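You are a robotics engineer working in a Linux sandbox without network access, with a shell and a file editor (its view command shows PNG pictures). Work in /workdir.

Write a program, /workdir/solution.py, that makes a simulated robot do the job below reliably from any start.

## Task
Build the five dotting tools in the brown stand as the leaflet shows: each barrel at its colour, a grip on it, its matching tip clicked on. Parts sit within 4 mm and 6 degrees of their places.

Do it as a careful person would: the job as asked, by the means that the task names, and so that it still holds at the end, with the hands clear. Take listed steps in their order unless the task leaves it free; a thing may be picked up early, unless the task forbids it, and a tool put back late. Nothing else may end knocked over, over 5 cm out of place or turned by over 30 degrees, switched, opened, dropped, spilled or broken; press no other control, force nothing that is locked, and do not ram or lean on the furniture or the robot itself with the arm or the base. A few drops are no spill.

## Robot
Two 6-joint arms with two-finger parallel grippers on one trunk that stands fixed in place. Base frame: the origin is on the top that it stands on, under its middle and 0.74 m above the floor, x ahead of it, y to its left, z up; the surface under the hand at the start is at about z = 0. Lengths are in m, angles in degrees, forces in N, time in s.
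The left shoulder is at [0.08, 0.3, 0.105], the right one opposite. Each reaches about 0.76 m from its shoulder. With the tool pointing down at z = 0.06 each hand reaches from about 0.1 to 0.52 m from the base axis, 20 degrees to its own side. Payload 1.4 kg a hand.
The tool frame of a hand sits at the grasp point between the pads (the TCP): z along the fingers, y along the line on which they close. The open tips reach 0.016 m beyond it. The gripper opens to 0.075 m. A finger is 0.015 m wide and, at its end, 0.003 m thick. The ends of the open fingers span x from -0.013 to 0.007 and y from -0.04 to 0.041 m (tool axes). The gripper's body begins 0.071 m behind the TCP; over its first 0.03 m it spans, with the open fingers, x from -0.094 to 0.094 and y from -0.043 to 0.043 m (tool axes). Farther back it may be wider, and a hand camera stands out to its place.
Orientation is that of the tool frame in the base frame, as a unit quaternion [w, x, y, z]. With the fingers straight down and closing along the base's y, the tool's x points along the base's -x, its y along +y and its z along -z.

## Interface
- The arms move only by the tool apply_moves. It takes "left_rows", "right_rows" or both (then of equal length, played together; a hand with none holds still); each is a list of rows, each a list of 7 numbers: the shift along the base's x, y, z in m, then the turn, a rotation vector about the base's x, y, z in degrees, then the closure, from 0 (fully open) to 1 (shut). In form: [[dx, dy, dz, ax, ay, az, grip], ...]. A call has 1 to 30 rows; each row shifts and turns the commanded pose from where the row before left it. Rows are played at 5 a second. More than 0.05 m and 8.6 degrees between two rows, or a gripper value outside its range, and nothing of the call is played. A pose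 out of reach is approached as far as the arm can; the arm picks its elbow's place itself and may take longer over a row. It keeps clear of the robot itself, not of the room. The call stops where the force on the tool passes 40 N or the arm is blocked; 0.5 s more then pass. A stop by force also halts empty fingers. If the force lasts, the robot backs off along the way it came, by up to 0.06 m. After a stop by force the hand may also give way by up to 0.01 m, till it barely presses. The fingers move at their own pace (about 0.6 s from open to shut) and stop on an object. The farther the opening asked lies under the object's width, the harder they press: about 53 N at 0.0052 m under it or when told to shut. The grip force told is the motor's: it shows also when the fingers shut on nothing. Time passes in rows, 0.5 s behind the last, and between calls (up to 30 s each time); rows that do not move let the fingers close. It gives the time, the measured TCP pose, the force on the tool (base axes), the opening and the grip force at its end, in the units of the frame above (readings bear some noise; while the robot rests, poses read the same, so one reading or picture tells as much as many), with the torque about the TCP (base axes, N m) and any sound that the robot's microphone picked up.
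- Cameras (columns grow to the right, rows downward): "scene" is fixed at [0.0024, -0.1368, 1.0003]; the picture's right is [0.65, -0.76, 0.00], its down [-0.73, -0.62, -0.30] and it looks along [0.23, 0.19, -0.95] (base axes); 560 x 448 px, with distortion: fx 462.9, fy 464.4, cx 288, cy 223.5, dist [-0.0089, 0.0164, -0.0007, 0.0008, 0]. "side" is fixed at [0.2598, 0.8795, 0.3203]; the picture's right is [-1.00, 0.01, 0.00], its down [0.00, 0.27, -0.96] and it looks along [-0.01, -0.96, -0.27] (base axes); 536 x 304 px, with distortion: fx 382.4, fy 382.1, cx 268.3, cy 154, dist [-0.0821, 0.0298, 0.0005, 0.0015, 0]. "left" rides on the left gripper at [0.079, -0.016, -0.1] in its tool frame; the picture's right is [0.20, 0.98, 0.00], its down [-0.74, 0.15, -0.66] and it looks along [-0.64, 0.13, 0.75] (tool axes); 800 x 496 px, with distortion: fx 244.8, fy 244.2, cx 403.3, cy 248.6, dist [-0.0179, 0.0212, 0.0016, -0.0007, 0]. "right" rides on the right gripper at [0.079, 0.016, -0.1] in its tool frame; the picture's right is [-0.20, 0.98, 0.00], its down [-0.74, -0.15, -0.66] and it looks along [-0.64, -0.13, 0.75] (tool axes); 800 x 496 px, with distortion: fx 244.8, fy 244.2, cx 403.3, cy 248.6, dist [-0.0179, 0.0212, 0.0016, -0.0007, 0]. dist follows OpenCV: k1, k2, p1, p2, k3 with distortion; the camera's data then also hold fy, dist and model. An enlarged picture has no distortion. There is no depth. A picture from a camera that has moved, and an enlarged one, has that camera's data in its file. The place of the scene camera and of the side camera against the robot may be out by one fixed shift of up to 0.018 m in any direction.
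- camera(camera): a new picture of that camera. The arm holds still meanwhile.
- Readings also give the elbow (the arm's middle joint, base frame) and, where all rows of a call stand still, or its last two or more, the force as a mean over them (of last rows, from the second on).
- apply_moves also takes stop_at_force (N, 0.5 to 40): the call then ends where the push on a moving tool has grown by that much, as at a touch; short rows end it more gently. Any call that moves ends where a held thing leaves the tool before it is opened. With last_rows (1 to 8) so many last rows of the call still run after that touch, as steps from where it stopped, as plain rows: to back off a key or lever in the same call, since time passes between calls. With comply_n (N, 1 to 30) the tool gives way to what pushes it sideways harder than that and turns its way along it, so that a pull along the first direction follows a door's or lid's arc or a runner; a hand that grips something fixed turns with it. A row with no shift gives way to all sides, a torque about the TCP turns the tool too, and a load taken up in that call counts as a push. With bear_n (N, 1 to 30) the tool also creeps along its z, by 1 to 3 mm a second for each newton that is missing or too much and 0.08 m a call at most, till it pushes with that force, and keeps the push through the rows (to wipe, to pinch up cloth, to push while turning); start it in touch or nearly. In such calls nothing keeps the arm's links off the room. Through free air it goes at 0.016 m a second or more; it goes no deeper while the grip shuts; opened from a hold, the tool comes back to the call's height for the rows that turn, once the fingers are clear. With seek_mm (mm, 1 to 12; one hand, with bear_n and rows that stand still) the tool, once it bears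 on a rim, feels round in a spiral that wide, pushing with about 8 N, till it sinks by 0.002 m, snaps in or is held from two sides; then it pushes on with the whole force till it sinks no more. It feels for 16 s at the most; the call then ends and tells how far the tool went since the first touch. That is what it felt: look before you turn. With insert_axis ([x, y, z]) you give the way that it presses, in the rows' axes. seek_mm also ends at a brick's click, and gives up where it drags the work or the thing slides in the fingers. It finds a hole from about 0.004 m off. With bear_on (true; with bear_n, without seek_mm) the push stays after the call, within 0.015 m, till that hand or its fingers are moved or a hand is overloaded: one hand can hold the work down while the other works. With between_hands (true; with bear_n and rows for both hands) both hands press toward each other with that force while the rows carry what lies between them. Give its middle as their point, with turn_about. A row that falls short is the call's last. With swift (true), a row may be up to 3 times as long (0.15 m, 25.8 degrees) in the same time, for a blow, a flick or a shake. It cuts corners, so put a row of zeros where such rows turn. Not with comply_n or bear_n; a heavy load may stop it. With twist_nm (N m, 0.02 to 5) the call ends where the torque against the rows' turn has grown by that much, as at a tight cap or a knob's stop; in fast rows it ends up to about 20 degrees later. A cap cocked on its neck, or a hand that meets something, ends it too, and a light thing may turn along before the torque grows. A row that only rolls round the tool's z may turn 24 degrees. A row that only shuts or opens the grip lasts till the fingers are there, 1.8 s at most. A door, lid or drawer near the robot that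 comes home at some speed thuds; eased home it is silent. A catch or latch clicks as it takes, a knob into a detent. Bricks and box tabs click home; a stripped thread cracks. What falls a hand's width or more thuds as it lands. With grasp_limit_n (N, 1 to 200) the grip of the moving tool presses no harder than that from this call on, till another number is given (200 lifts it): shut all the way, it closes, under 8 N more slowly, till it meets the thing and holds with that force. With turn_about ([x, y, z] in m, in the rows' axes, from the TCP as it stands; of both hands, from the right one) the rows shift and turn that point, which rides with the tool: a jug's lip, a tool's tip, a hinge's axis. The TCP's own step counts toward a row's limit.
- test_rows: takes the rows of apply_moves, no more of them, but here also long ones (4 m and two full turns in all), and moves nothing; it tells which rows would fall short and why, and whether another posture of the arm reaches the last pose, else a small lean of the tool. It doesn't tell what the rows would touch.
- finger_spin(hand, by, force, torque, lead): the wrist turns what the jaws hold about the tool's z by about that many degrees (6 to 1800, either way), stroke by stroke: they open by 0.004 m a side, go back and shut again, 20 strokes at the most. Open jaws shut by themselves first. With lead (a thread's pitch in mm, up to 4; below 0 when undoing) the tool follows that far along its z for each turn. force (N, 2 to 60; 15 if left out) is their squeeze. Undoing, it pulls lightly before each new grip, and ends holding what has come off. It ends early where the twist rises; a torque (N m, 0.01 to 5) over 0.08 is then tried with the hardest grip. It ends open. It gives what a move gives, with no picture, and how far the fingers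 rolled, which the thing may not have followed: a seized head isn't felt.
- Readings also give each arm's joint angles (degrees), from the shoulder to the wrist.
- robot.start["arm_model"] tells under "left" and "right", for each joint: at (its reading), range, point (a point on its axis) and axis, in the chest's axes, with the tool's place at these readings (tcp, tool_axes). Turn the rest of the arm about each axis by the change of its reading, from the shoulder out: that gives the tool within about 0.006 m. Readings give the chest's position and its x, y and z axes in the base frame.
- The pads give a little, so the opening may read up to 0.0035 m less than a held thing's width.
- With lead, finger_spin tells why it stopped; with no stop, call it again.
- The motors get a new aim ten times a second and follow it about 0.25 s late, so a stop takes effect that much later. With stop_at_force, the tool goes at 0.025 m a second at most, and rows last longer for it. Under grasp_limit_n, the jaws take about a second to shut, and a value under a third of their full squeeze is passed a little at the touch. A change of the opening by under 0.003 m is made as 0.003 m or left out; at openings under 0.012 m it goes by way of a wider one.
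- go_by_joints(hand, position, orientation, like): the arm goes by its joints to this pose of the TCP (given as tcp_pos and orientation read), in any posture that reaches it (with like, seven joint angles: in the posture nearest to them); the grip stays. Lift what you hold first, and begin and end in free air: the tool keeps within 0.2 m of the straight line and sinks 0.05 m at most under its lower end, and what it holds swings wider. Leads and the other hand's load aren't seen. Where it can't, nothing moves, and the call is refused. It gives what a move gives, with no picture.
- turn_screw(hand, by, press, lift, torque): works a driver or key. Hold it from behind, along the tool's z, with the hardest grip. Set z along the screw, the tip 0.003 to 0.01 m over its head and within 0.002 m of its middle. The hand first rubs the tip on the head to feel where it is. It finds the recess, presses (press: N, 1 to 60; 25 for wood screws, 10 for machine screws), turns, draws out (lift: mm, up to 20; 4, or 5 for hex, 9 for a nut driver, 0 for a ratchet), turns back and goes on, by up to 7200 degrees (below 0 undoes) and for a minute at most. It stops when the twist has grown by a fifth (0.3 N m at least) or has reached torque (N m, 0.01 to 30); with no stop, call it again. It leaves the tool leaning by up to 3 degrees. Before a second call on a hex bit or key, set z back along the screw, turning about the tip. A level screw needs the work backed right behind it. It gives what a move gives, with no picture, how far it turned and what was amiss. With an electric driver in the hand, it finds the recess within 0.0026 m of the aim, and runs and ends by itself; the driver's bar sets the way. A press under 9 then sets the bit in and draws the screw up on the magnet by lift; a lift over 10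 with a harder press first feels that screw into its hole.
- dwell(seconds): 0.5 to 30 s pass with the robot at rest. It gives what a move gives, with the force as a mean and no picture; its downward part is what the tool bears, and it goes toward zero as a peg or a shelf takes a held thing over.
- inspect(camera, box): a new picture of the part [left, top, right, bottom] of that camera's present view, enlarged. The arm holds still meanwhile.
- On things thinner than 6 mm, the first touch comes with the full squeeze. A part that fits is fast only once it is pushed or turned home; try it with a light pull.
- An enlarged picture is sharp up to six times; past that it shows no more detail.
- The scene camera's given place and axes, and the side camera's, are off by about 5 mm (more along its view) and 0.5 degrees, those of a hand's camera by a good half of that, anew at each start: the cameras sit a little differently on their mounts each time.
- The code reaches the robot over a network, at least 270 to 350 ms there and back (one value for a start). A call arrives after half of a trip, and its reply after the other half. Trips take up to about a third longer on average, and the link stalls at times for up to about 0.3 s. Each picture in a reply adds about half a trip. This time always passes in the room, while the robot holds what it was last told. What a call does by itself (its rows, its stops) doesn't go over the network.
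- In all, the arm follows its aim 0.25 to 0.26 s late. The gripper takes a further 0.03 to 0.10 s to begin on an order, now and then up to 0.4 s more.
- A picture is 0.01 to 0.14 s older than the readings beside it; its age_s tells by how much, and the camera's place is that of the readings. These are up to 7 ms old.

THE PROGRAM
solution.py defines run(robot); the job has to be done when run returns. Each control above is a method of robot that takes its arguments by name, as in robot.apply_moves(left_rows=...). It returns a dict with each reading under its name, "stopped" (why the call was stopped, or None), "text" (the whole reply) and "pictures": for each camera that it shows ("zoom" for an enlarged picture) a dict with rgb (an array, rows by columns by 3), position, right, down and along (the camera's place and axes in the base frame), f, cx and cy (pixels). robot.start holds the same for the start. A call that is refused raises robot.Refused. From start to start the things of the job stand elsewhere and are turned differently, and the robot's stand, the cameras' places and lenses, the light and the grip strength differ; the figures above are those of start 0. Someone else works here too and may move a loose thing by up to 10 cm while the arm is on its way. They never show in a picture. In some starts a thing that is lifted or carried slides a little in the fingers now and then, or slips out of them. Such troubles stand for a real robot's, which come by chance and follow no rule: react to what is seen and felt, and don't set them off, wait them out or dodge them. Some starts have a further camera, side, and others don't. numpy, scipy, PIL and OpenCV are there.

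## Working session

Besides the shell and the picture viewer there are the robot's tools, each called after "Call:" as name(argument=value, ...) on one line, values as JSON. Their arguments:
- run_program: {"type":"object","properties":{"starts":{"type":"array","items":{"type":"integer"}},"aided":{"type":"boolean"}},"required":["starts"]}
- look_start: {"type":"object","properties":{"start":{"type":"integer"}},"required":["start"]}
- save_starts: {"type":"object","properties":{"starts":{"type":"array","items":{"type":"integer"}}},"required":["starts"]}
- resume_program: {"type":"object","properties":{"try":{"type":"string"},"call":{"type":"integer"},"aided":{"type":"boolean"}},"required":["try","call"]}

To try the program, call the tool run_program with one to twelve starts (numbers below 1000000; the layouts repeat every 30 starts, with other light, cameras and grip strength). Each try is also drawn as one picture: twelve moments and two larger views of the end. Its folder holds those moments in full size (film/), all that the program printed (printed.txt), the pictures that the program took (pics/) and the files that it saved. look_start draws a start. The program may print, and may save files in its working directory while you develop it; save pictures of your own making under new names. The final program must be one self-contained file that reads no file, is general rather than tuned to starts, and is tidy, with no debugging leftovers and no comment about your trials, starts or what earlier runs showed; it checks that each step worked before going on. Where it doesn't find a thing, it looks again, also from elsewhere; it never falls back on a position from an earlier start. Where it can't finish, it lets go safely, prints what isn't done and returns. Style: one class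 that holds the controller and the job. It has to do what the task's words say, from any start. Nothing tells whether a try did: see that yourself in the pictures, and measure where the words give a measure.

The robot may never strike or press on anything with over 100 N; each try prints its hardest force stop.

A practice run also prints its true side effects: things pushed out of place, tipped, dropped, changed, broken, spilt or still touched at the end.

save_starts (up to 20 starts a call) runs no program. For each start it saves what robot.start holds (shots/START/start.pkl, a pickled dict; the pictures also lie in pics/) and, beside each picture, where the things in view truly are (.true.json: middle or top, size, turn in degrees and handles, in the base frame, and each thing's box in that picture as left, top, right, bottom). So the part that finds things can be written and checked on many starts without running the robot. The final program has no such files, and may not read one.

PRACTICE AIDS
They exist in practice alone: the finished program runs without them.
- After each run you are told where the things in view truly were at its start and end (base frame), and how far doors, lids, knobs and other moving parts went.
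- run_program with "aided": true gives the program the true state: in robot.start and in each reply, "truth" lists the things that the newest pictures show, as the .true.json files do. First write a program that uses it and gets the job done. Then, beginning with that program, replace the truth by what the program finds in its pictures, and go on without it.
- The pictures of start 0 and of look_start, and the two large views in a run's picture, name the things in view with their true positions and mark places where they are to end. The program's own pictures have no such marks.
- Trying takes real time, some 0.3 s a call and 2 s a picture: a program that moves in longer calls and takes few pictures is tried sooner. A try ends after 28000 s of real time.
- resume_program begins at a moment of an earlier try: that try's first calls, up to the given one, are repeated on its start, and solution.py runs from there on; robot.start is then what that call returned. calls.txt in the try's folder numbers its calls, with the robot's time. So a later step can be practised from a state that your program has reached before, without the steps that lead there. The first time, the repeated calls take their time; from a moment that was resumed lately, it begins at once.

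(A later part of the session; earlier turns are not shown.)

```bash
cd /workdir; python3 -c "
import json,glob
for i in range(6,30):
    t=[]
    for f in glob.glob(f'shots/{i}/pics/*.true.json'):
        tt=json.load(open(f))['things']
        if len(tt)>len(t): t=tt
    b=[x for x in t if not any(k in x['name'] for k in ['barrel','grip','tip'])]
    bar=sorted([x for x in t if 'barrel' in x['name']],key=lambda x:x['centre'][1])
    print(i,[(x['name'],x['centre'],x['yaw']) for x in b],'bar',''.join([x['name'][0] for x in bar]),bar[0]['centre'],bar[-1]['centre'],bar[0]['yaw'], len(t))
    print('   g',[(x['centre'][0],x['centre'][1],x['centre'][2],x['tilt']) for x in t if 'grip' in x['name']])
    print('   t',[(x['name'][0],x['centre'][0],x['centre'][1],x['centre'][2],x['tilt']) for x in t if 'tip' in x['name']])
"
```

```text
6 [('brown tool stand', [0.308, -0.041, 0.029], -90.0)] bar gprby [0.319, 0.139, 0.024] [0.319, 0.307, 0.024] 90.0 16
   g [(0.385, -0.225, 0.024, 0), (0.357, -0.27, 0.024, 0), (0.348, -0.305, 0.024, 0), (0.348, -0.347, 0.024, 0), (0.375, -0.394, 0.024, 0)]
   t [('r', 0.189, -0.386, 0.009, 84), ('y', 0.249, -0.219, 0.014, 103), ('g', 0.244, -0.45, 0.009, 85), ('b', 0.229, -0.248, 0.014, 101), ('p', 0.218, -0.295, 0.015, 100)]
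7 [('tool work board', [0.348, 0.009, 0.012], -90.0)] bar gprby [0.319, 0.189, 0.024] [0.319, 0.357, 0.024] 90.0 16
   g [(0.39, -0.137, 0.024, 0), (0.348, -0.213, 0.024, 0), (0.391, -0.239, 0.024, 0), (0.36, -0.308, 0.024, 0), (0.412, -0.326, 0.024, 0)]
   t [('r', 0.222, -0.305, 0.014, 103), ('y', 0.22, -0.163, 0.014, 103), ('g', 0.253, -0.416, 0.005, 102), ('b', 0.235, -0.218, 0.014, 101), ('p', 0.285, -0.277, 0.015, 100)]
8 [('tool set leaflet', [0.562, -0.051, 0.133], -90.0), ('tool work board', [0.298, -0.041, 0.012], -90.0)] bar gprby [0.269, 0.139, 0.024] [0.269, 0.307, 0.024] 90.0 16
   g [(0.32, -0.193, 0.024, 0), (0.362, -0.29, 0.024, 0), (0.298, -0.305, 0.024, 0), (0.298, -0.347, 0.024, 0), (0.278, -0.458, 0.007, 90)]
   t [('y', 0.204, -0.213, 0.014, 103), ('g', 0.168, -0.397, 0.014, 102), ('b', 0.219, -0.252, 0.014, 101), ('p', 0.233, -0.305, 0.029, 0)]
9 [('tool work board', [0.348, 0.109, 0.012], -90.0)] bar gprby [0.319, 0.289, 0.024] [0.319, 0.457, 0.024] 90.0 16
   g [(0.408, 0.016, 0.024, 0), (0.406, -0.131, 0.024, 0), (0.408, -0.171, 0.024, 0), (0.348, -0.197, 0.024, 0), (0.348, -0.239, 0.024, 0)]
   t [('r', 0.283, -0.197, 0.028, 0), ('y', 0.255, -0.043, 0.014, 103), ('g', 0.265, -0.243, 0.014, 102), ('b', 0.283, -0.113, 0.029, 0), ('p', 0.283, -0.155, 0.029, 0)]
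10 [('tool set leaflet', [0.563, 0.091, 0.133], -90.0)] bar gprby [0.269, 0.189, 0.024] [0.269, 0.357, 0.024] 90.0 16
   g [(0.298, -0.171, 0.024, 0), (0.298, -0.213, 0.024, 0), (0.335, -0.248, 0.024, 0), (0.298, -0.297, 0.024, 0), (0.336, -0.316, 0.024, 0)]
   t [('r', 0.233, -0.297, 0.028, 0), ('y', 0.142, -0.156, 0.009, 83), ('g', 0.211, -0.398, 0.009, 83), ('b', 0.198, -0.203, 0.014, 101), ('p', 0.16, -0.245, 0.014, 106)]
11 [('tool work board', [0.348, 0.109, 0.012], -90.0)] bar gprby [0.319, 0.289, 0.024] [0.319, 0.457, 0.024] 90.0 16
   g [(0.339, -0.04, 0.024, 0), (0.369, -0.121, 0.024, 0), (0.348, -0.155, 0.024, 0), (0.383, -0.205, 0.024, 0), (0.381, -0.244, 0.024, 0)]
   t [('r', 0.202, -0.188, 0.013, 108), ('y', 0.181, -0.039, 0.009, 114), ('g', 0.291, -0.255, 0.014, 102), ('b', 0.228, -0.103, 0.014, 101), ('p', 0.283, -0.155, 0.029, 0)]
12 [('tool work board', [0.298, 0.059, 0.012], -90.0)] bar gprby [0.269, 0.239, 0.024] [0.269, 0.407, 0.024] 90.0 16
   g [(0.273, -0.125, 0.024, 0), (0.318, -0.18, 0.024, 0), (0.342, -0.229, 0.024, 0), (0.298, -0.247, 0.024, 0), (0.287, -0.319, 0.024, 0)]
   t [('r', 0.203, -0.249, 0.014, 103), ('y', 0.179, -0.078, 0.014, 103), ('g', 0.221, -0.345, 0.013, 108), ('b', 0.181, -0.154, 0.014, 101), ('p', 0.233, -0.205, 0.029, 0)]
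13 [('tool work board', [0.348, 0.009, 0.012], -90.0)] bar gprby [0.319, 0.189, 0.024] [0.319, 0.357, 0.024] 90.0 16
   g [(0.379, -0.179, 0.024, 0), (0.348, -0.213, 0.024, 0), (0.323, -0.253, 0.024, 0), (0.327, -0.325, 0.024, 0), (0.327, -0.364, 0.024, 0)]
   t [('r', 0.285, -0.287, 0.014, 103), ('y', 0.242, -0.188, 0.014, 103), ('g', 0.217, -0.377, 0.014, 105), ('b', 0.302, -0.209, 0.014, 101), ('p', 0.212, -0.256, 0.015, 100)]
14 [('tool work board', [0.348, 0.009, 0.012], -90.0)] bar gprby [0.319, 0.189, 0.024] [0.319, 0.357, 0.024] 90.0 16
   g [(0.414, -0.176, 0.024, 0), (0.348, -0.213, 0.024, 0), (0.419, -0.272, 0.024, 0), (0.413, -0.306, 0.024, 0), (0.328, -0.385, 0.024, 0)]
   t [('r', 0.228, -0.305, 0.014, 103), ('y', 0.283, -0.171, 0.028, 0), ('g', 0.25, -0.355, 0.014, 102), ('b', 0.287, -0.201, 0.014, 101), ('p', 0.253, -0.245, 0.015, 100)]
15 [('tool set leaflet', [0.565, -0.043, 0.133], -89.0)] bar gprby [0.269, 0.139, 0.024] [0.269, 0.307, 0.024] 90.0 16
   g [(0.335, -0.178, 0.024, 0), (0.367, -0.274, 0.024, 0), (0.324, -0.302, 0.024, 0), (0.301, -0.38, 0.024, 0), (0.302, -0.421, 0.024, 0)]
   t [('r', 0.204, -0.336, 0.014, 103), ('y', 0.233, -0.221, 0.028, 0), ('g', 0.239, -0.449, 0.009, 83), ('b', 0.233, -0.263, 0.029, 0), ('p', 0.233, -0.305, 0.029, 0)]
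16 [('tool work board', [0.348, 0.009, 0.012], -90.0)] bar gprby [0.319, 0.189, 0.024] [0.319, 0.357, 0.024] 90.0 16
   g [(0.348, -0.171, 0.024, 0), (0.348, -0.213, 0.024, 0), (0.348, -0.255, 0.024, 0), (0.384, -0.307, 0.024, 0), (0.348, -0.339, 0.024, 0)]
   t [('r', 0.246, -0.29, 0.014, 103), ('y', 0.296, -0.171, 0.014, 103), ('g', 0.208, -0.338, 0.014, 102), ('b', 0.25, -0.213, 0.014, 101), ('p', 0.226, -0.251, 0.015, 100)]
17 [('tool work board', [0.298, 0.059, 0.012], -90.0)] bar gprby [0.269, 0.239, 0.024] [0.269, 0.407, 0.024] 90.0 16
   g [(0.276, -0.095, 0.024, 0), (0.321, -0.176, 0.024, 0), (0.368, -0.225, 0.024, 0), (0.298, -0.247, 0.024, 0), (0.366, -0.3, 0.024, 0)]
   t [('r', 0.192, -0.25, 0.014, 103), ('y', 0.233, -0.121, 0.028, 0), ('g', 0.23, -0.321, 0.014, 102), ('b', 0.191, -0.148, 0.014, 101), ('p', 0.198, -0.218, 0.015, 100)]
18 [('tool work board', [0.298, 0.009, 0.012], -90.0)] bar gprby [0.269, 0.189, 0.024] [0.269, 0.357, 0.024] 90.0 16
   g [(0.352, -0.179, 0.024, 0), (0.298, -0.213, 0.024, 0), (0.347, -0.26, 0.024, 0), (0.326, -0.319, 0.024, 0), (0.356, -0.355, 0.024, 0)]
   t [('r', 0.176, -0.275, 0.014, 103), ('y', 0.195, -0.143, 0.014, 103), ('g', 0.242, -0.358, 0.014, 102), ('b', 0.179, -0.233, 0.014, 101), ('p', 0.233, -0.255, 0.029, 0)]
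19 [('tool work board', [0.298, 0.159, 0.012], -90.0)] bar gprby [0.269, 0.339, 0.024] [0.269, 0.507, 0.024] 90.0 16
   g [(0.317, 0.021, 0.024, 0), (0.298, -0.063, 0.024, 0), (0.298, -0.105, 0.024, 0), (0.298, -0.147, 0.024, 0), (0.279, -0.239, 0.024, 0)]
   t [('r', 0.192, -0.158, 0.014, 103), ('y', 0.17, 0.012, 0.014, 103), ('g', 0.177, -0.207, 0.014, 102), ('b', 0.157, -0.065, 0.014, 101), ('p', 0.233, -0.105, 0.029, 0)]
20 [('tool work board', [0.348, 0.109, 0.012], -90.0)] bar gprby [0.319, 0.289, 0.024] [0.319, 0.457, 0.024] 90.0 16
   g [(0.341, -0.049, 0.024, 0), (0.348, -0.113, 0.024, 0), (0.38, -0.18, 0.024, 0), (0.348, -0.197, 0.024, 0), (0.389, -0.258, 0.024, 0)]
   t [('r', 0.283, -0.197, 0.028, 0), ('y', 0.206, -0.08, 0.014, 103), ('g', 0.23, -0.245, 0.014, 102), ('b', 0.238, -0.127, 0.014, 101), ('p', 0.232, -0.178, 0.015, 100)]
21 [('tool work board', [0.348, 0.109, 0.012], -90.0)] bar gprby [0.319, 0.289, 0.024] [0.319, 0.457, 0.024] 90.0 16
   g [(0.362, -0.059, 0.024, 0), (0.348, -0.113, 0.024, 0), (0.361, -0.144, 0.024, 0), (0.364, -0.185, 0.024, 0), (0.39, -0.274, 0.024, 0)]
   t [('r', 0.283, -0.197, 0.028, 0), ('y', 0.212, -0.039, 0.014, 103), ('g', 0.224, -0.217, 0.014, 102), ('b', 0.136, -0.142, 0.005, 101), ('p', 0.283, -0.155, 0.029, 0)]
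22 [('tool work board', [0.348, 0.109, 0.012], -90.0)] bar gprby [0.319, 0.289, 0.024] [0.319, 0.457, 0.024] 90.0 16
   g [(0.362, -0.073, 0.024, 0), (0.348, -0.113, 0.024, 0), (0.347, -0.142, 0.024, 0), (0.388, -0.197, 0.024, 0), (0.348, -0.239, 0.024, 0)]
   t [('r', 0.289, -0.213, 0.014, 103), ('y', 0.211, -0.072, 0.014, 103), ('g', 0.187, -0.241, 0.005, 102), ('b', 0.283, -0.113, 0.029, 0), ('p', 0.188, -0.184, 0.009, 83)]
23 [('tool work board', [0.298, 0.109, 0.012], -90.0)] bar gprby [0.269, 0.289, 0.024] [0.269, 0.457, 0.024] 90.0 16
   g [(0.346, -0.057, 0.024, 0), (0.298, -0.113, 0.024, 0), (0.298, -0.155, 0.024, 0), (0.298, -0.197, 0.024, 0), (0.291, -0.29, 0.024, 0)]
   t [('r', 0.154, -0.184, 0.014, 108), ('y', 0.194, -0.05, 0.014, 103), ('g', 0.178, -0.252, 0.014, 102), ('b', 0.233, -0.113, 0.029, 0), ('p', 0.172, -0.13, 0.015, 100)]
24 [('tool work board', [0.348, 0.109, 0.012], -90.0)] bar gprby [0.319, 0.289, 0.024] [0.319, 0.457, 0.024] 90.0 16
   g [(0.371, -0.014, 0.024, 0), (0.348, -0.113, 0.024, 0), (0.348, -0.155, 0.024, 0), (0.348, -0.197, 0.024, 0), (0.359, -0.281, 0.024, 0)]
   t [('r', 0.29, -0.227, 0.014, 103), ('y', 0.208, -0.049, 0.014, 103), ('g', 0.165, -0.258, 0.005, 102), ('b', 0.283, -0.113, 0.029, 0), ('p', 0.201, -0.136, 0.015, 100)]
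25 [('tool work board', [0.298, 0.059, 0.012], -90.0)] bar gprby [0.269, 0.239, 0.024] [0.269, 0.407, 0.024] 90.0 16
   g [(0.353, -0.131, 0.024, 0), (0.355, -0.173, 0.024, 0), (0.356, -0.213, 0.024, 0), (0.323, -0.252, 0.024, 0), (0.366, -0.272, 0.024, 0)]
   t [('r', 0.233, -0.247, 0.028, 0), ('y', 0.186, -0.113, 0.014, 103), ('g', 0.235, -0.318, 0.014, 102), ('b', 0.185, -0.159, 0.014, 101), ('p', 0.191, -0.193, 0.015, 100)]
26 [('tool work board', [0.348, 0.009, 0.012], -90.0)] bar gprby [0.319, 0.189, 0.024] [0.319, 0.357, 0.024] 90.0 16
   g [(0.348, -0.171, 0.024, 0), (0.377, -0.226, 0.024, 0), (0.375, -0.269, 0.024, 0), (0.393, -0.307, 0.024, 0), (0.358, -0.331, 0.024, 0)]
   t [('r', 0.243, -0.311, 0.014, 103), ('y', 0.185, -0.176, 0.009, 84), ('g', 0.217, -0.366, 0.014, 102), ('b', 0.283, -0.213, 0.029, 0), ('p', 0.209, -0.275, 0.015, 100)]
27 [('tool work board', [0.348, 0.009, 0.012], -90.0)] bar gprby [0.319, 0.189, 0.024] [0.319, 0.357, 0.024] 90.0 16
   g [(0.337, -0.178, 0.024, 0), (0.397, -0.237, 0.024, 0), (0.402, -0.278, 0.024, 0), (0.348, -0.297, 0.024, 0), (0.39, -0.346, 0.024, 0)]
   t [('r', 0.228, -0.32, 0.014, 103), ('y', 0.225, -0.173, 0.014, 103), ('g', 0.26, -0.397, 0.009, 83), ('b', 0.283, -0.213, 0.029, 0), ('p', 0.222, -0.254, 0.015, 100)]
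28 [('tool work board', [0.298, -0.041, 0.012], -90.0)] bar gprby [0.269, 0.139, 0.024] [0.269, 0.307, 0.024] 90.0 16
   g [(0.296, -0.201, 0.024, 0), (0.298, -0.263, 0.024, 0), (0.336, -0.284, 0.024, 0), (0.298, -0.311, 0.024, 0), (0.277, -0.39, 0.024, 0)]
   t [('r', 0.18, -0.364, 0.014, 103), ('y', 0.176, -0.14, 0.014, 103), ('g', 0.157, -0.392, 0.014, 102), ('b', 0.18, -0.248, 0.014, 101), ('p', 0.202, -0.289, 0.015, 100)]
29 [('tool work board', [0.298, 0.059, 0.012], -90.0)] bar gprby [0.269, 0.239, 0.024] [0.269, 0.407, 0.024] 90.0 16
   g [(0.324, -0.018, 0.024, 0), (0.298, -0.163, 0.024, 0), (0.308, -0.218, 0.024, 0), (0.298, -0.247, 0.024, 0), (0.352, -0.264, 0.024, 0)]
   t [('r', 0.233, -0.247, 0.028, 0), ('y', 0.186, -0.077, 0.014, 103), ('g', 0.239, -0.308, 0.014, 102), ('b', 0.233, -0.163, 0.029, 0), ('p', 0.19, -0.19, 0.015, 100)]
```

```bash
cd /workdir; cat > solution.py <<'E'
import numpy as np, pickle
def run(robot):
    r=robot.inspect(camera="scene", box=[300,0,550,200])
    print(r.keys()); print(r['text'])
    print({k:(v.shape if hasattr(v,'shape') and v.ndim>1 else v) for k,v in r['pictures']['zoom'].items()})
    r=robot.inspect(camera="scene", box=[250,130,380,250])
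    r=robot.inspect(camera="scene", box=[330,200,450,330])
    r=robot.inspect(camera="scene", box=[170,70,290,180])
    r=robot.inspect(camera="right", box=[520,200,800,496])
    r=robot.inspect(camera="right", box=[420,30,660,130])
    print({k:(v.shape if hasattr(v,'shape') and v.ndim>1 else v) for k,v in r['pictures']['zoom'].items()})
    r=robot.inspect(camera="left", box=[0,190,300,496])
    r=robot.inspect(camera="left", box=[300,0,620,170])
    print(robot.start.get('truth'))
    r=robot.apply_moves(right_rows=[[0,0,0.01,0,0,0,0]])
    print(r.keys(), r['text'], r['pictures'].keys())
    print([x for x in dir(robot) if not x.startswith('__')])
E
```

```text
(no output)
```

Call:
run_program(starts=[0], aided=true)

```text
start 0: the program ran to its end; ended at 6 s after 9 calls; force stops 0; side effects: none; picture: runs/003_start0/film.png
truly, at the start (base frame, m): red tool barrel middle [0.319, 0.323, 0.024], turned 90.0 degrees; white ribbed grip middle [0.376, -0.131, 0.024], turned -54.0 degrees; yellow tool barrel middle [0.319, 0.407, 0.024], turned 90.0 degrees; white ribbed grip middle [0.348, -0.163, 0.024], turned -90.0 degrees; green tool barrel middle [0.319, 0.239, 0.024], turned 90.0 degrees; white ribbed grip middle [0.368, -0.214, 0.024], turned 72.0 degrees; blue tool barrel middle [0.319, 0.365, 0.024], turned 90.0 degrees; white ribbed grip middle [0.348, -0.247, 0.024], turned -90.0 degrees; purple tool barrel middle [0.319, 0.281, 0.024], turned 90.0 degrees; white ribbed grip middle [0.37, -0.358, 0.007], turned 13.0 degrees; red ball tip middle [0.234, -0.264, 0.014], turned -106.0 degrees; yellow ball tip middle [0.222, -0.13, 0.014], turned -55.0 degrees; green ball tip middle [0.235, -0.33, 0.014], turned 75.0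 degrees; blue ball tip middle [0.185, -0.137, 0.005], turned 147.0 degrees; purple ball tip middle [0.232, -0.186, 0.015], turned -85.0 degrees; tool work board middle [0.348, 0.059, 0.012], turned -90.0 degrees
truly, at the end (base frame, m): red tool barrel middle [0.319, 0.323, 0.024], turned 90.0 degrees; white ribbed grip middle [0.376, -0.131, 0.024], turned -54.0 degrees; yellow tool barrel middle [0.319, 0.407, 0.024], turned 90.0 degrees; white ribbed grip middle [0.348, -0.163, 0.024], turned -90.0 degrees; green tool barrel middle [0.319, 0.239, 0.024], turned 90.0 degrees; white ribbed grip middle [0.368, -0.214, 0.024], turned 72.0 degrees; blue tool barrel middle [0.319, 0.365, 0.024], turned 90.0 degrees; white ribbed grip middle [0.348, -0.247, 0.024], turned -90.0 degrees; purple tool barrel middle [0.319, 0.281, 0.024], turned 90.0 degrees; white ribbed grip middle [0.37, -0.358, 0.007], turned 13.0 degrees; red ball tip middle [0.234, -0.264, 0.014], turned -106.0 degrees; yellow ball tip middle [0.222, -0.13, 0.014], turned -55.0 degrees; green ball tip middle [0.235, -0.33, 0.014], turned 75.0 degrees; blue ball tip middle [0.185, -0.137, 0.005], turned 147.0 degrees; purple ball tip middle [0.232, -0.186, 0.015], turned -85.0 degrees; tool work board middle [0.348, 0.059, 0.012], turned -90.0 degrees
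: -90.0, 'tilt': 0, 'foot_top_z': [0.009, 0.039]}, {'name': 'purple tool barrel', 'centre': [0.319, 0.281, 0.024], 'size': [0.011, 0.011, 0.112], 'yaw': 90.0, 'tilt': 90, 'foot_top_z': [0.019, 0.03]}, {'name': 'white ribbed grip', 'centre': [0.37, -0.358, 0.007], 'size': [0.014, 0.014, 0.03], 'yaw': 13.0, 'tilt': 90, 'foot_top_z': [-0.002, 0.015]}, {'name': 'red ball tip', 'centre': [0.234, -0.264, 0.014], 'size': [0.014, 0.014, 0.038], 'yaw': -106.0, 'tilt': 103, 'foot_top_z': [0.003, 0.025]}, {'name': 'yellow ball tip', 'centre': [0.222, -0.13, 0.014], 'size': [0.014, 0.014, 0.038], 'yaw': -55.0, 'tilt': 103, 'foot_top_z': [0.003, 0.025]}, {'name': 'green ball tip', 'centre': [0.235, -0.33, 0.014], 'size': [0.014, 0.014, 0.038], 'yaw': 75.0, 'tilt': 102, 'foot_top_z': [0.003, 0.025]}, {'name': 'blue ball tip', 'centre': [0.185, -0.137, 0.005], 'size': [0.014, 0.014, 0.039], 'yaw': 147.0, 'tilt': 101, 'foot_top_z': [-0.008, 0.019]}, {'name': 'purple ball tip', 'centre': [0.232, -0.186, 0.015], 'size': [0.014, 0.014, 0.04], 'yaw': -85.0, 'tilt': 100, 'foot_top_z': [0.004, 0.025]}, {'name': 'tool work board', 'centre': [0.348, 0.059, 0.012], 'size': [0.8, 0.3, 0.024], 'yaw': -90.0, 'tilt': 0, 'foot_top_z': [0.0, 0.024]}]
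dict_keys(['stopped', 'text', 't', 'left_tcp_pos', 'left_orientation', 'left_wrist_force', 'left_ft_torque', 'left_opening', 'left_grip_force', 'left_joint angles', 'left_elbow', 'right_tcp_pos', 'right_orientation', 'right_wrist_force', 'right_ft_torque', 'right_opening', 'right_grip_force', 'right_joint angles', 'right_elbow', "right joints allow a turn about the tool's z of", 'chest position', 'chest axes', 'truth', 'pictures']) t: 5.4
left_tcp_pos: [0.3982, 0.2974, 0.1321]
left_orientation: [0.001, 0.0, 1.0, -0.001]
left_wrist_force: [0.2, -0.2, -0.2]
left_ft_torque: [-0.04, 0.0, 0.01]
left_opening: 0.075
left_grip_force: 0.1
left_joint angles: [0.3, 24.9, 0.0, 72.5, 82.5, 89.9, 0.4]
left_elbow: [0.1911, 0.2992, 0.344]
right_tcp_pos: [0.3989, -0.2978, 0.1411]
right_orientation: [0.002, 0.001, 1.0, 0.002]
right_wrist_force: [-3.7, 0.7, -2.0]
right_ft_torque: [-0.05, -0.03, -0.03]
right_opening: 0.075
right_grip_force: 0.1
right_joint angles: [0.2, 25.3, 0.0, 69.8, 84.6, 89.8, 0.4]
right_elbow: [0.1932, -0.299, 0.3441]
right joints allow a turn about the tool's z of: [120.0, -120.0]
chest position: [0.0001, -0.0001, 0.1051]
chest axes: [[1.0, 0.0, 0.0], [0.0, 1.0, 0.0], [0.0, 0.0, 1.0]] dict_keys([])
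['Refused', '_answer', '_n', 'start']
```

```bash
cd /workdir; ls -R runs/003_start0 | head -60; head -c 1500 runs/003_start0/printed.txt; cat runs/003_start0/calls.txt
```

```text
runs/003_start0:
calls.txt
film
film.png
pics
printed.txt
solution.py

runs/003_start0/film:
00_0s.png
01_0s.png
02_0s.png
03_5s.png
04_5s.png
05_5s.png
06_5s.png
07_5s.png
08_5s.png
09_6s.png
10_6s.png
11_6s.png

runs/003_start0/pics:
000_left.json
000_left.png
000_right.json
000_right.png
000_scene.json
000_scene.png
000_side.json
000_side.png
001_zoom.json
001_zoom.png
002_zoom.json
002_zoom.png
003_zoom.json
003_zoom.png
004_zoom.json
004_zoom.png
005_zoom.json
005_zoom.png
006_zoom.json
006_zoom.png
007_zoom.json
007_zoom.png
008_zoom.json
008_zoom.png
dict_keys(['stopped', 'text', '2.23 times; it has an f, cx and cy of its own', 'truth', 'pictures'])
2.23 times; it has an f, cx and cy of its own
{'position': array([ 0.0024, -0.1368,  1.0003]), 'right': array([ 0.6455, -0.7637,  0.    ]), 'down': array([-0.7284, -0.6156, -0.3007]), 'along': array([ 0.2296,  0.1941, -0.9537]), 'f': 1033.7, 'cx': -25.9, 'cy': 497.4, 'age_s': 0.055, 'rgb': (445, 560, 3)}
{'position': array([ 0.3203, -0.2812,  0.2311]), 'right': array([0.2047, 0.9789, 0.0025]), 'down': array([ 0.7371, -0.1558,  0.6575]), 'along': array([ 0.6439, -0.1327, -0.7535]), 'f': 824.6, 'cx': -56.8, 'cy': 819.6, 'age_s': 0.04, 'rgb': (499, 800, 3)}
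[{'name': 'red tool barrel', 'centre': [0.319, 0.323, 0.024], 'size': [0.011, 0.011, 0.112], 'yaw': 90.0, 'tilt': 90, 'foot_top_z': [0.019, 0.03]}, {'name': 'white ribbed grip', 'centre': [0.376, -0.131, 0.024], 'size': [0.014, 0.014, 0.03], 'yaw': -54.0, 'tilt': 0, 'foot_top_z': [0.009, 0.039]}, {'name': 'yellow tool barrel', 'centre': [0.319, 0.407, 0.024], 'size': [0.011, 0.011, 0.112], 'yaw': 90.0, 'tilt': 90, 'foot_top_z': [0.019, 0.03]}, {'name': 'white ribbed grip', 'centre': [0.348, -0.163, 0.024], 'size': [0.014, 0.014, 0.03], 'yaw': -90.0, 'tilt': 0, 'foot_top_z': [0.009, 0.039]}, {'name': 'green tool barrel', 'centre': [0.319, 0.239, 0.024], 'size': [0.011, 0.011, 0.112], 'yaw': 90.0, 'tilt': 90, 'foot_top_z': [0.019, 0.03]}, {'name': 'white ribbed grip', 'centre': [0.368, -0.214, 0.024], 'size': [0.014, 0.014, 0.031 0.2 s inspect
2 0.7 s inspect
3 1.3 s inspect
4 1.9 s inspect
5 2.4 s inspect
6 3.0 s inspect
7 3.5 s inspect
8 4.0 s inspect
9 5.4 s apply_moves
```

```bash
cd /workdir; cat > m.py <<'E'
#!/usr/bin/env python3
"""montage: m.py out cols height files..."""
import sys, cv2, numpy as np, os
out, cols, h = sys.argv[1], int(sys.argv[2]), int(sys.argv[3])
ims=[]
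for f in sys.argv[4:]:
    im=cv2.imread(f); im=cv2.resize(im,(int(im.shape[1]*h/im.shape[0]),h),interpolation=cv2.INTER_AREA if h<im.shape[0] else cv2.INTER_CUBIC)
    cv2.putText(im,os.path.basename(f)[:-4],(4,16),0,0.5,(0,0,255),1)
    ims.append(im)
rows=[np.hstack(ims[i:i+cols]) for i in range(0,len(ims),cols)]
W=max(r.shape[1] for r in rows)
cv2.imwrite(out,np.vstack([np.pad(r,((0,0),(0,W-r.shape[1]),(0,0))) for r in rows]))
E
chmod +x m.py; ./m.py v/a.png 2 560 runs/003_start0/pics/00[1-4]_zoom.png;  ./m.py v/b.png 2 496 runs/003_start0/pics/00[5-8]_zoom.png
```

```text
(no output)
```

View /workdir/v/a.png

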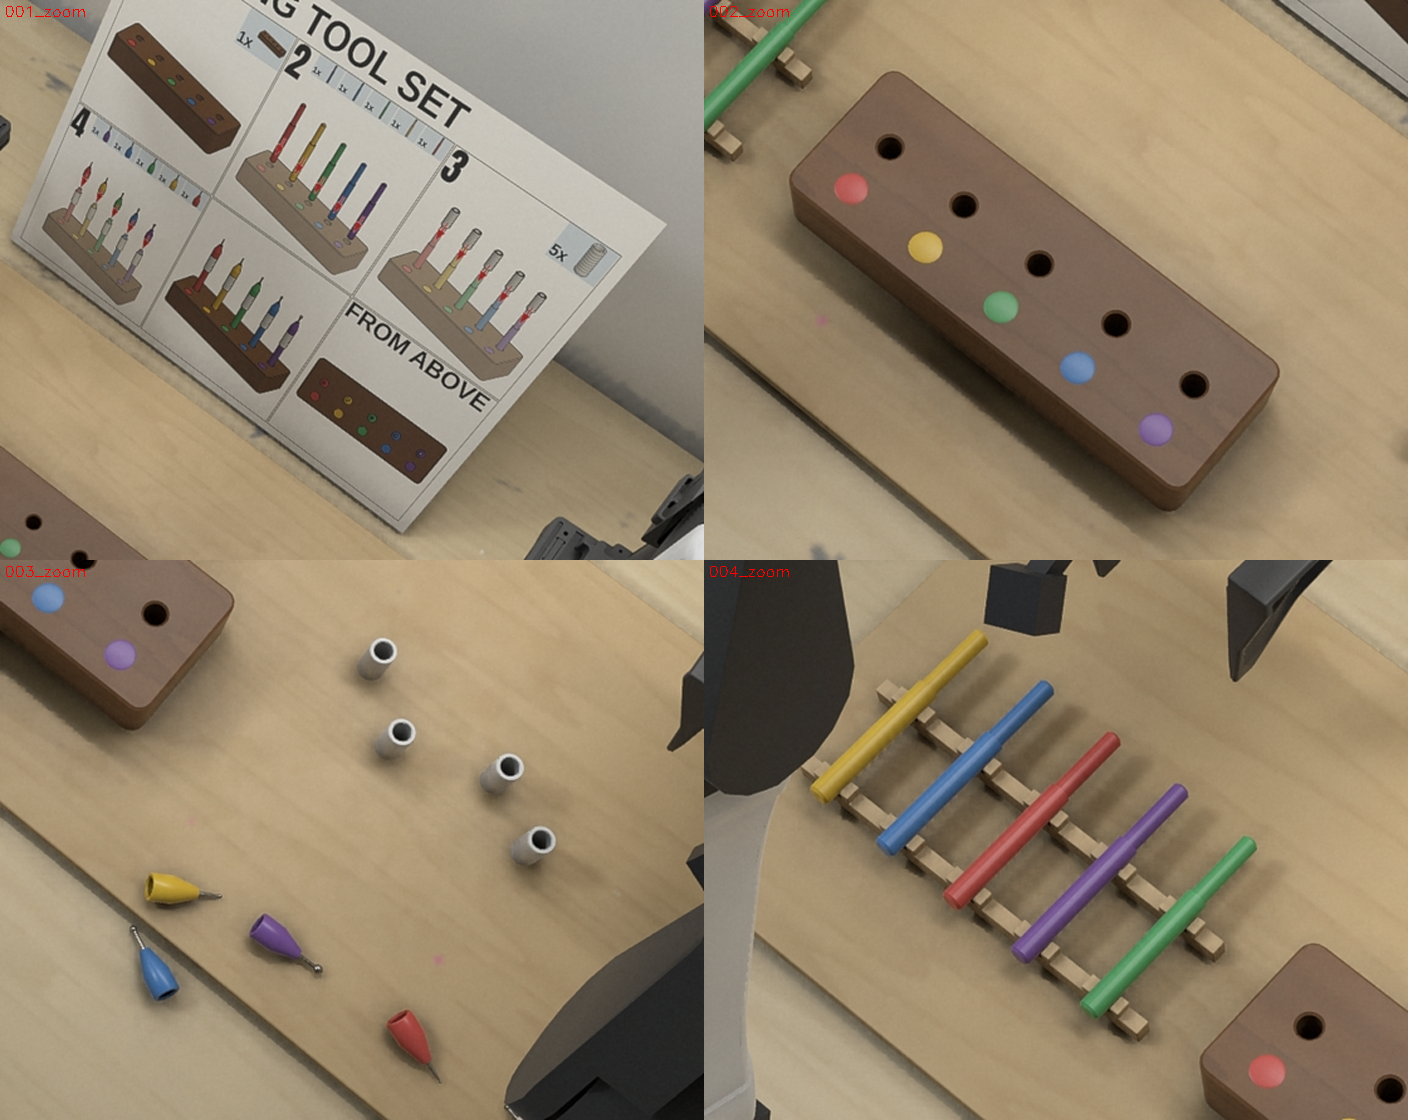

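View /workdir/v/b.png

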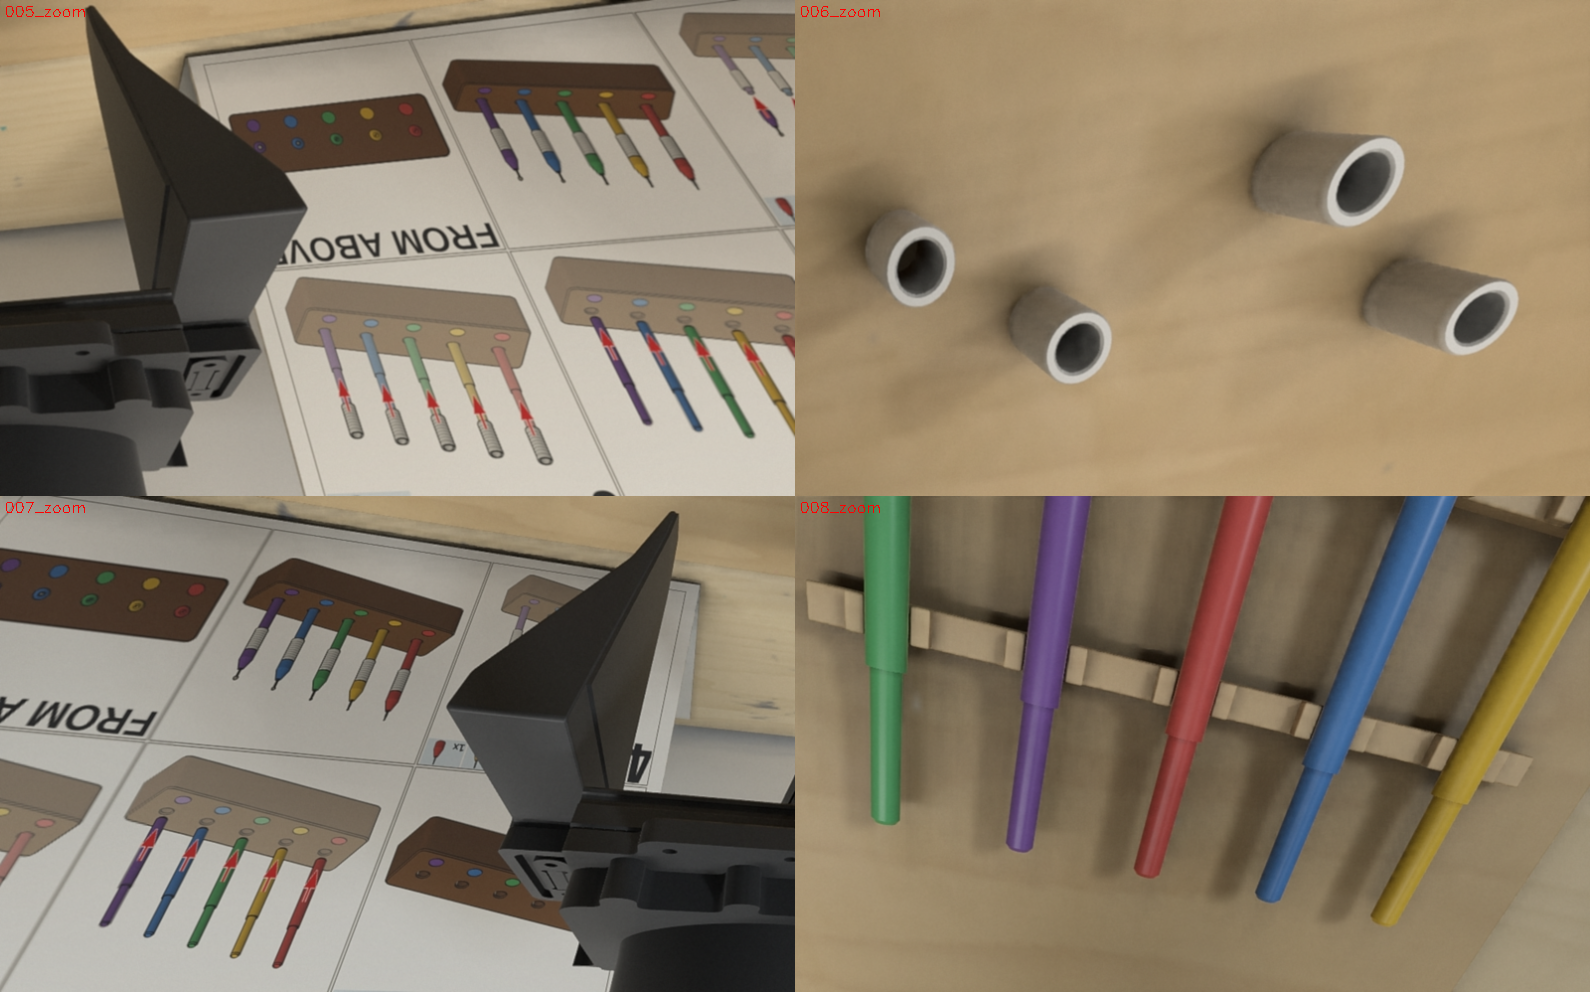

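```bash
cd /workdir; mkdir -p dev; cat > dev/kin.py <<'E'
import numpy as np, pickle
from scipy.spatial.transform import Rotation as Rot
def rv(v): return Rot.from_rotvec(np.asarray(v,float)).as_matrix()
class Arm:
    def __init__(s, start, hand):
        m=start['arm_model'][hand]; idx=[0,1,3,4,5,6]
        c=np.array(start['chest position'])
        s.at=np.array(m['at'])[idx]; s.rng=np.array(m['range'])[idx]
        s.pt=np.array(m['point'])[idx]+c; s.ax=np.array(m['axis'])[idx]; s.ax/=np.linalg.norm(s.ax,axis=1)[:,None]
        s.p0=np.array(m['tcp'])+c; s.R0=Rot.from_matrix(np.array(m['tool_axes']).T).as_matrix()
    def fk(s,q,full=False):
        R=np.eye(3); t=np.zeros(3); P=[];A=[]
        for i in range(6):
            P.append(R@s.pt[i]+t); A.append(R@s.ax[i])
            Ri=rv(s.ax[i]*np.radians(q[i]-s.at[i]))
            t=t+R@(s.pt[i]-Ri@s.pt[i]); R=R@Ri
        if full: return R@s.p0+t,R@s.R0,np.array(P),np.array(A)
        return R@s.p0+t,R@s.R0
    def ik(s,p,R,q0=None):
        q=np.array(s.at if q0 is None else q0,float)
        for it in range(60):
            pp,RR,P,A=s.fk(q,True)
            e=np.r_[p-pp,0.2*Rot.from_matrix(R@RR.T).as_rotvec()]
            if np.linalg.norm(e)<1e-5: break
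            J=np.vstack([np.cross(A,pp-P).T,0.2*A.T])
            dq=np.degrees(np.linalg.solve(J.T@J+1e-5*np.eye(6),J.T@e))
            dq*=min(1,20/np.abs(dq).max())
            q=q+dq
        return q,np.linalg.norm(e),np.minimum(q-s.rng[:,0],s.rng[:,1]-q).min()
def tool(az,pitch):
    "pitch 0: down; >0 fingers point toward az; camera on the side away from az"
    return rv([0,0,np.radians(az)])@rv([0,-np.radians(pitch),0])@np.diag([-1.,1,-1])
S=pickle.load(open('/workdir/shots/0/start.pkl','rb'))
L=Arm(S,'left');Rr=Arm(S,'right')
E
cat > dev/k1.py <<'E'
from kin import *
np.set_printoptions(precision=0,suppress=True,linewidth=200)
print('barrel pick')
for x in (0.269,0.319):
  for y in (0.139,0.3,0.507):
    for pit in (-20,-30,-45,-55):
        q,e,m=L.ik(np.array([x+0.025,y,0.026]),tool(0,pit)); print(x,y,pit,q,round(e,4),round(m))
print('place')
for (x,y) in ((0.27,0.243),(0.27,0.1),(0.32,-0.125),(0.27,-0.125)):
    az0=np.degrees(np.arctan2(y-0.3,x-0.06))
    for pit in (45,60,75):
      for az in (az0,az0/2,0):
        q,e,m=L.ik(np.array([x,y,0.11]),tool(az,pit)); print(x,y,pit,round(az),q,round(e,4),round(m))
E
cd dev; python3 k1.py
```

```text
barrel pick
0.269 0.139 -20 [26. 31. 94. 73. 81. 24.] 0.0 15
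0.269 0.139 -30 [24. 40. 85. 82. 78. 21.] 0.0 6
0.269 0.139 -45 [23. 53. 73. 97. 74. 17.] 0.0 -9
0.269 0.139 -55 [ 22.  62.  64. 106.  72.  13.] 0.0 -18
0.269 0.3 -20 [ -0.  25. 105.  71.  90.  -0.] 0.0 17
0.269 0.3 -30 [-0. 34. 97. 80. 90. -0.] 0.0 8
0.269 0.3 -45 [-0. 47. 85. 93. 90. -0.] 0.0 -5
0.269 0.3 -55 [ -0.  56.  78. 101.  90.  -0.] 0.0 -13
0.269 0.507 -20 [-32.  36.  87.  75. 100. -30.] 0.0 13
0.269 0.507 -30 [-30.  44.  78.  84. 105. -27.] 0.0 4
0.269 0.507 -45 [-28.  58.  64. 100. 110. -21.] 0.0 -12
0.269 0.507 -55 [-28.  67.  54. 111. 112. -17.] 0.0 -23
0.319 0.139 -20 [23. 41. 77. 80. 82. 22.] 0.0 8
0.319 0.139 -30 [22. 51. 66. 91. 79. 19.] 0.0 -3
0.319 0.139 -45 [ 20.  67.  46. 110.  76.  15.] 0.0 -22
0.319 0.139 -55 [ 20.  82.  26. 126.  74.  12.] 0.0 -38
0.319 0.3 -20 [-0. 35. 89. 76. 90. -0.] 0.0 12
0.319 0.3 -30 [-0. 44. 79. 87. 90. -0.] 0.0 1
0.319 0.3 -45 [ -0.  59.  63. 103.  90.  -0.] 0.0 -15
0.319 0.3 -55 [ -0.  68.  53. 114.  90.  -0.] 0.0 -26
0.319 0.507 -20 [-28.  46.  69.  82.  99. -27.] 0.0 6
0.319 0.507 -30 [-27.  56.  56.  95. 103. -24.] 0.0 -7
0.319 0.507 -45 [-26.  77.  27. 119. 108. -19.] 0.0 -31
0.319 0.507 -55 [-25.  92.   5. 136. 110. -15.] 0.0162 -48
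place
0.27 0.243 45 -15 [ 15. -47. 145.  37.  90.  -0.] 0.0 30
0.27 0.243 45 -8 [ 20. -46. 145.  37.  99.   9.] 0.0 30
0.27 0.243 45 0 [ 25. -45. 144.  39. 107.  18.] 0.0 31
0.27 0.243 60 -15 [ 15. -64. 157.  27.  90.  -0.] 0.0 18
0.27 0.243 60 -8 [ 25. -62. 157.  27. 105.   9.] 0.0 18
0.27 0.243 60 0 [ 33. -59. 155.  28. 118.  18.] 0.0 20
0.27 0.243 75 -15 [ 15. -84. 169.  20.  90.  -0.] 0.0 4
0.27 0.243 75 -8 [ 31. -81. 169.  19. 113.   6.] 0.0 6
0.27 0.243 75 0 [ 43. -75. 168.  17. 131.  14.] 0.0 7
0.27 0.1 45 -44 [ 44. -27. 137.  25.  90.   0.] 0.0 38
0.27 0.1 45 -22 [ 52. -24. 135.  28. 111.  23.] 0.0 40
0.27 0.1 45 0 [ 58. -15. 127.  40. 127.  49.] 0.0 48
0.27 0.1 60 -44 [ 44. -39. 152.   6.  90.   0.] 0.0 23
0.27 0.1 60 -22 [ 58. -33. 149.  10. 121.  20.] 0.0 26
0.27 0.1 60 0 [ 66. -20. 138.  27. 142.  49.] 0.0 36
0.27 0.1 75 -44 [ 44. -47. 167. -15.  90.   0.] 0.0 8
0.27 0.1 75 -22 [ 64. -38. 163. -15. 130.  13.] 0.0 12
0.27 0.1 75 0 [ 73. -21. 150.   4. 158.  40.] 0.0 20
0.32 -0.125 45 -59 [59. 20. 93. 22. 90.  0.] 0.0 66
0.32 -0.125 45 -29 [ 64.  24.  87.  30. 114.  26.] 0.0 58
0.32 -0.125 45 0 [ 68.  38.  63.  59. 131.  60.] 0.0 29
0.32 -0.125 60 -59 [ 59.  13. 113.  -6.  90.   0.] 0.0 62
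0.32 -0.125 60 -29 [ 67.  17. 106.   3. 122.  21.] 0.0 56
0.32 -0.125 60 0 [ 72.  32.  78.  41. 145.  57.] 0.0 33
0.32 -0.125 75 -59 [ 59.  12. 128. -35.  90.   0.] 0.0 47
0.32 -0.125 75 -29 [ 70.  16. 121. -28. 129.  12.] 0.0 49
0.32 -0.125 75 0 [ 75.  30.  94.  13. 159.  45.] 0.0 19
0.27 -0.125 45 -64 [ 64.  15. 100.  20.  90.   0.] 0.0 68
0.27 -0.125 45 -32 [ 70.  19.  93.  30. 116.  29.] 0.0 58
0.27 -0.125 45 0 [ 74.  35.  67.  62. 133.  68.] 0.0 26
0.27 -0.125 60 -64 [ 64.   8. 119.  -7.  90.   0.] 0.0 56
0.27 -0.125 60 -32 [ 74.  13. 110.   4. 125.  24.] 0.0 53
0.27 -0.125 60 0 [ 78.  32.  79.  50. 148.  68.] 0.0 30
0.27 -0.125 75 -64 [ 64.   7. 134. -36.  90.   0.] 0.0 41
0.27 -0.125 75 -32 [ 77.  13. 125. -27. 133.  14.] 0.0 45
0.27 -0.125 75 0 [ 82.  30.  90.  32. 163.  61.] 0.0 15
```

View /workdir/runs/003_start0/film.png

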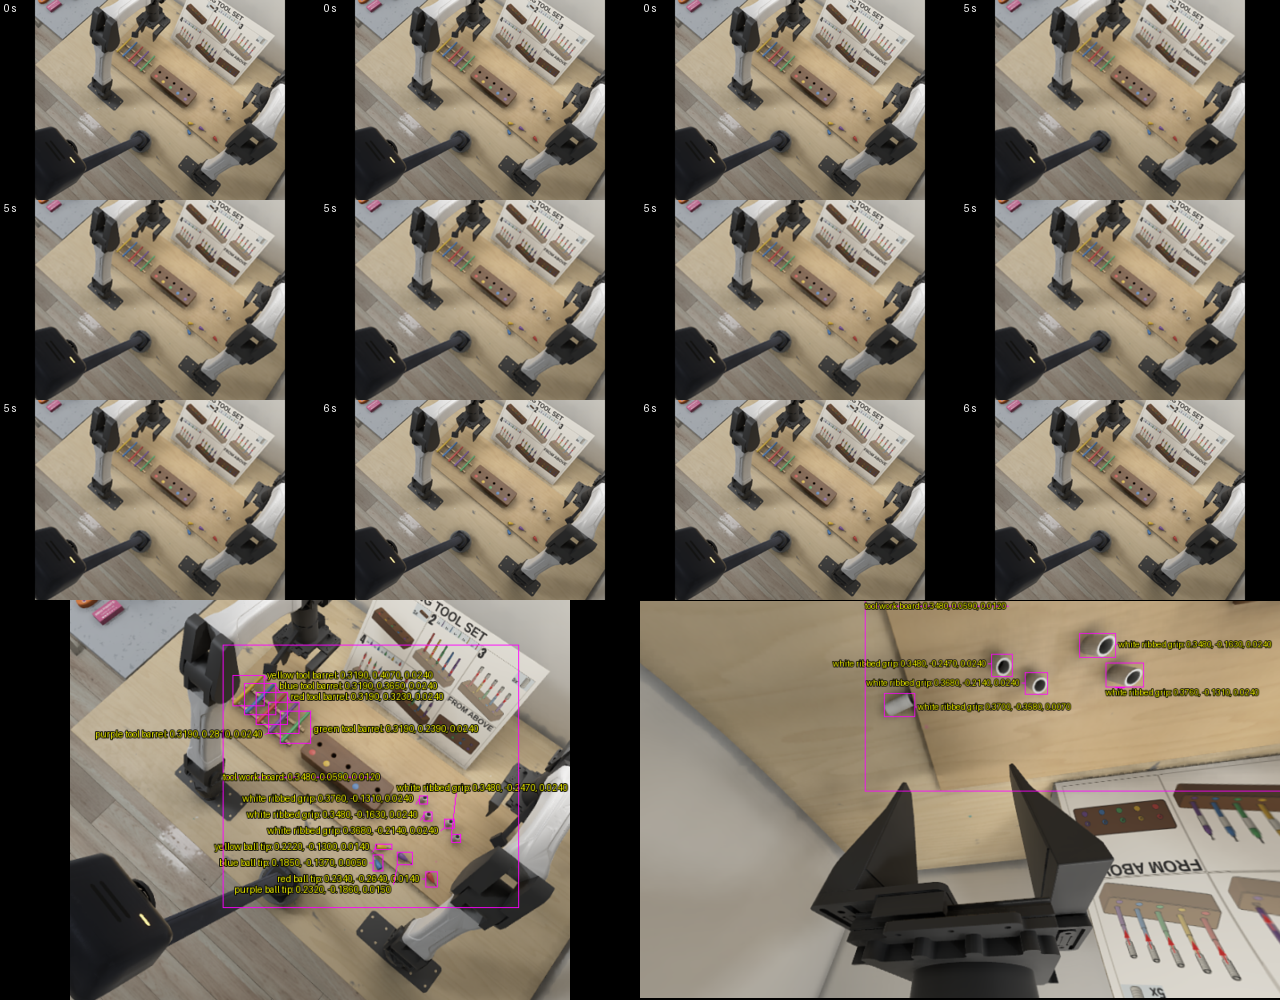

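```bash
cd /workdir; cat > dev/base.py <<'E'
import numpy as np, json, cv2
from scipy.spatial.transform import Rotation as Rot
np.set_printoptions(precision=4,suppress=True,linewidth=200)
def rv(v): return Rot.from_rotvec(np.asarray(v,float)).as_matrix()
def logm(R): return Rot.from_matrix(R).as_rotvec()
def tool(az,pitch): return rv([0,0,np.radians(az)])@rv([0,-np.radians(pitch),0])@np.diag([-1.,1,-1])
class B:
    def __init__(s,robot):
        s.r=robot; s.st=dict(robot.start); s.grip={'left':0.,'right':0.}; s.n=0
        s.f=open('log.jsonl','w')
        for h in ('left','right'): s.grip[h]=0. if s.st[h+'_opening']>0.07 else 1.
    def call(s,name,**k):
        r=getattr(s.r,name)(**k); s.n+=1
        s.st.update({a:b for a,b in r.items() if a!='pictures'})
        s.f.write(json.dumps({'n':s.n,'call':name,'args':{a:b for a,b in k.items() if 'rows' not in a},'r':{a:b for a,b in s.st.items() if a not in('pictures','arm_model')}},default=lambda x:np.asarray(x).tolist())+'\n'); s.f.flush()
        return r
    def pose(s,h):
        q=s.st[h+'_orientation']; return np.array(s.st[h+'_tcp_pos']),Rot.from_quat([q[1],q[2],q[3],q[0]]).as_matrix()
    def step(s,h,d,w=(0,0,0),n=None,**k):
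        d=np.array(d,float); w=np.array(w,float)
        n=n or max(1,int(np.ceil(max(np.linalg.norm(d)/0.025,np.linalg.norm(w)/6))))
        return s.call('apply_moves',**{h+'_rows':[[*(d/n).tolist(),*(w/n).tolist(),s.grip[h]]]*n},**k)
    def go(s,h,p,R,it=1,**k):
        for i in range(it):
            p0,R0=s.pose(h)
            r=s.step(h,np.array(p)-p0,np.degrees(logm(R@R0.T)),**k)
            p0,R0=s.pose(h)
            print(s.n,h,'err mm',((p0-p)*1000).round(1),'deg',np.degrees(logm(R0@R.T)).round(1),'F',s.st[h+'_wrist_force'],r['stopped'] or '')
        return r
    def setgrip(s,h,g,**k):
        s.grip[h]=g; r=s.step(h,[0,0,0],n=1,**k); print(s.n,'grip',h,s.st[h+'_opening'],s.st[h+'_grip_force']); return r
    def pic(s,c): return s.call('camera',camera=c)['pictures'][c]
    def zoom(s,c,box): return s.call('inspect',camera=c,box=[int(b) for b in box])['pictures']['zoom']
E
cat > dev/e1.py <<'E'
def run(robot):
    b=B(robot)
    hx,hy=0.32,0.059
    b.go('left',[0.36,0.25,0.16],tool(-20,15))
    for (p,az,pit) in [([0.38,0.06,0.12],-30,10),([0.34,0.06,0.13],-40,30),([0.32,0.06,0.13],-40,50),([0.32,0.06,0.13],-40,68),([0.32,0.06,0.13],-10,68),([0.34,0.06,0.13],0,30)]:
        b.go('left',p,tool(az,pit),it=3)
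        b.pic('left')
    b.go('left',[0.32,0.06,0.13],tool(-40,68),it=2)
    for ax in range(3):
        for d in (1,1,1,1,-1,-1,-1,-1):
            p0,R0=b.pose('left'); v=np.zeros(3); v[ax]=d*0.001
            b.step('left',v); p1,R1=b.pose('left'); print(ax,d,((p1-p0)*1000).round(1),np.degrees(logm(R1@R0.T)).round(2),b.st['left_wrist_force'])
    b.zoom('scene',[200,120,380,260]); b.zoom('side',[150,80,400,230])
    b.go('left',[0.33,0.3,0.14],tool(0,10))
    for g in (0.5,1.0):
        b.setgrip('left',g); b.zoom('left',[330,160,480,260])
    b.go('right',[0.36,-0.25,0.16],tool(20,15))
    for (p,az,pit) in [([0.38,0.06,0.12],30,10),([0.34,0.06,0.13],50,30),([0.32,0.06,0.13],50,50),([0.32,0.06,0.13],10,50)]:
        b.go('right',p,tool(az,pit),it=2)
        b.pic('right')
E
cat dev/base.py dev/e1.py > solution.py
```

```text
(no output)
```

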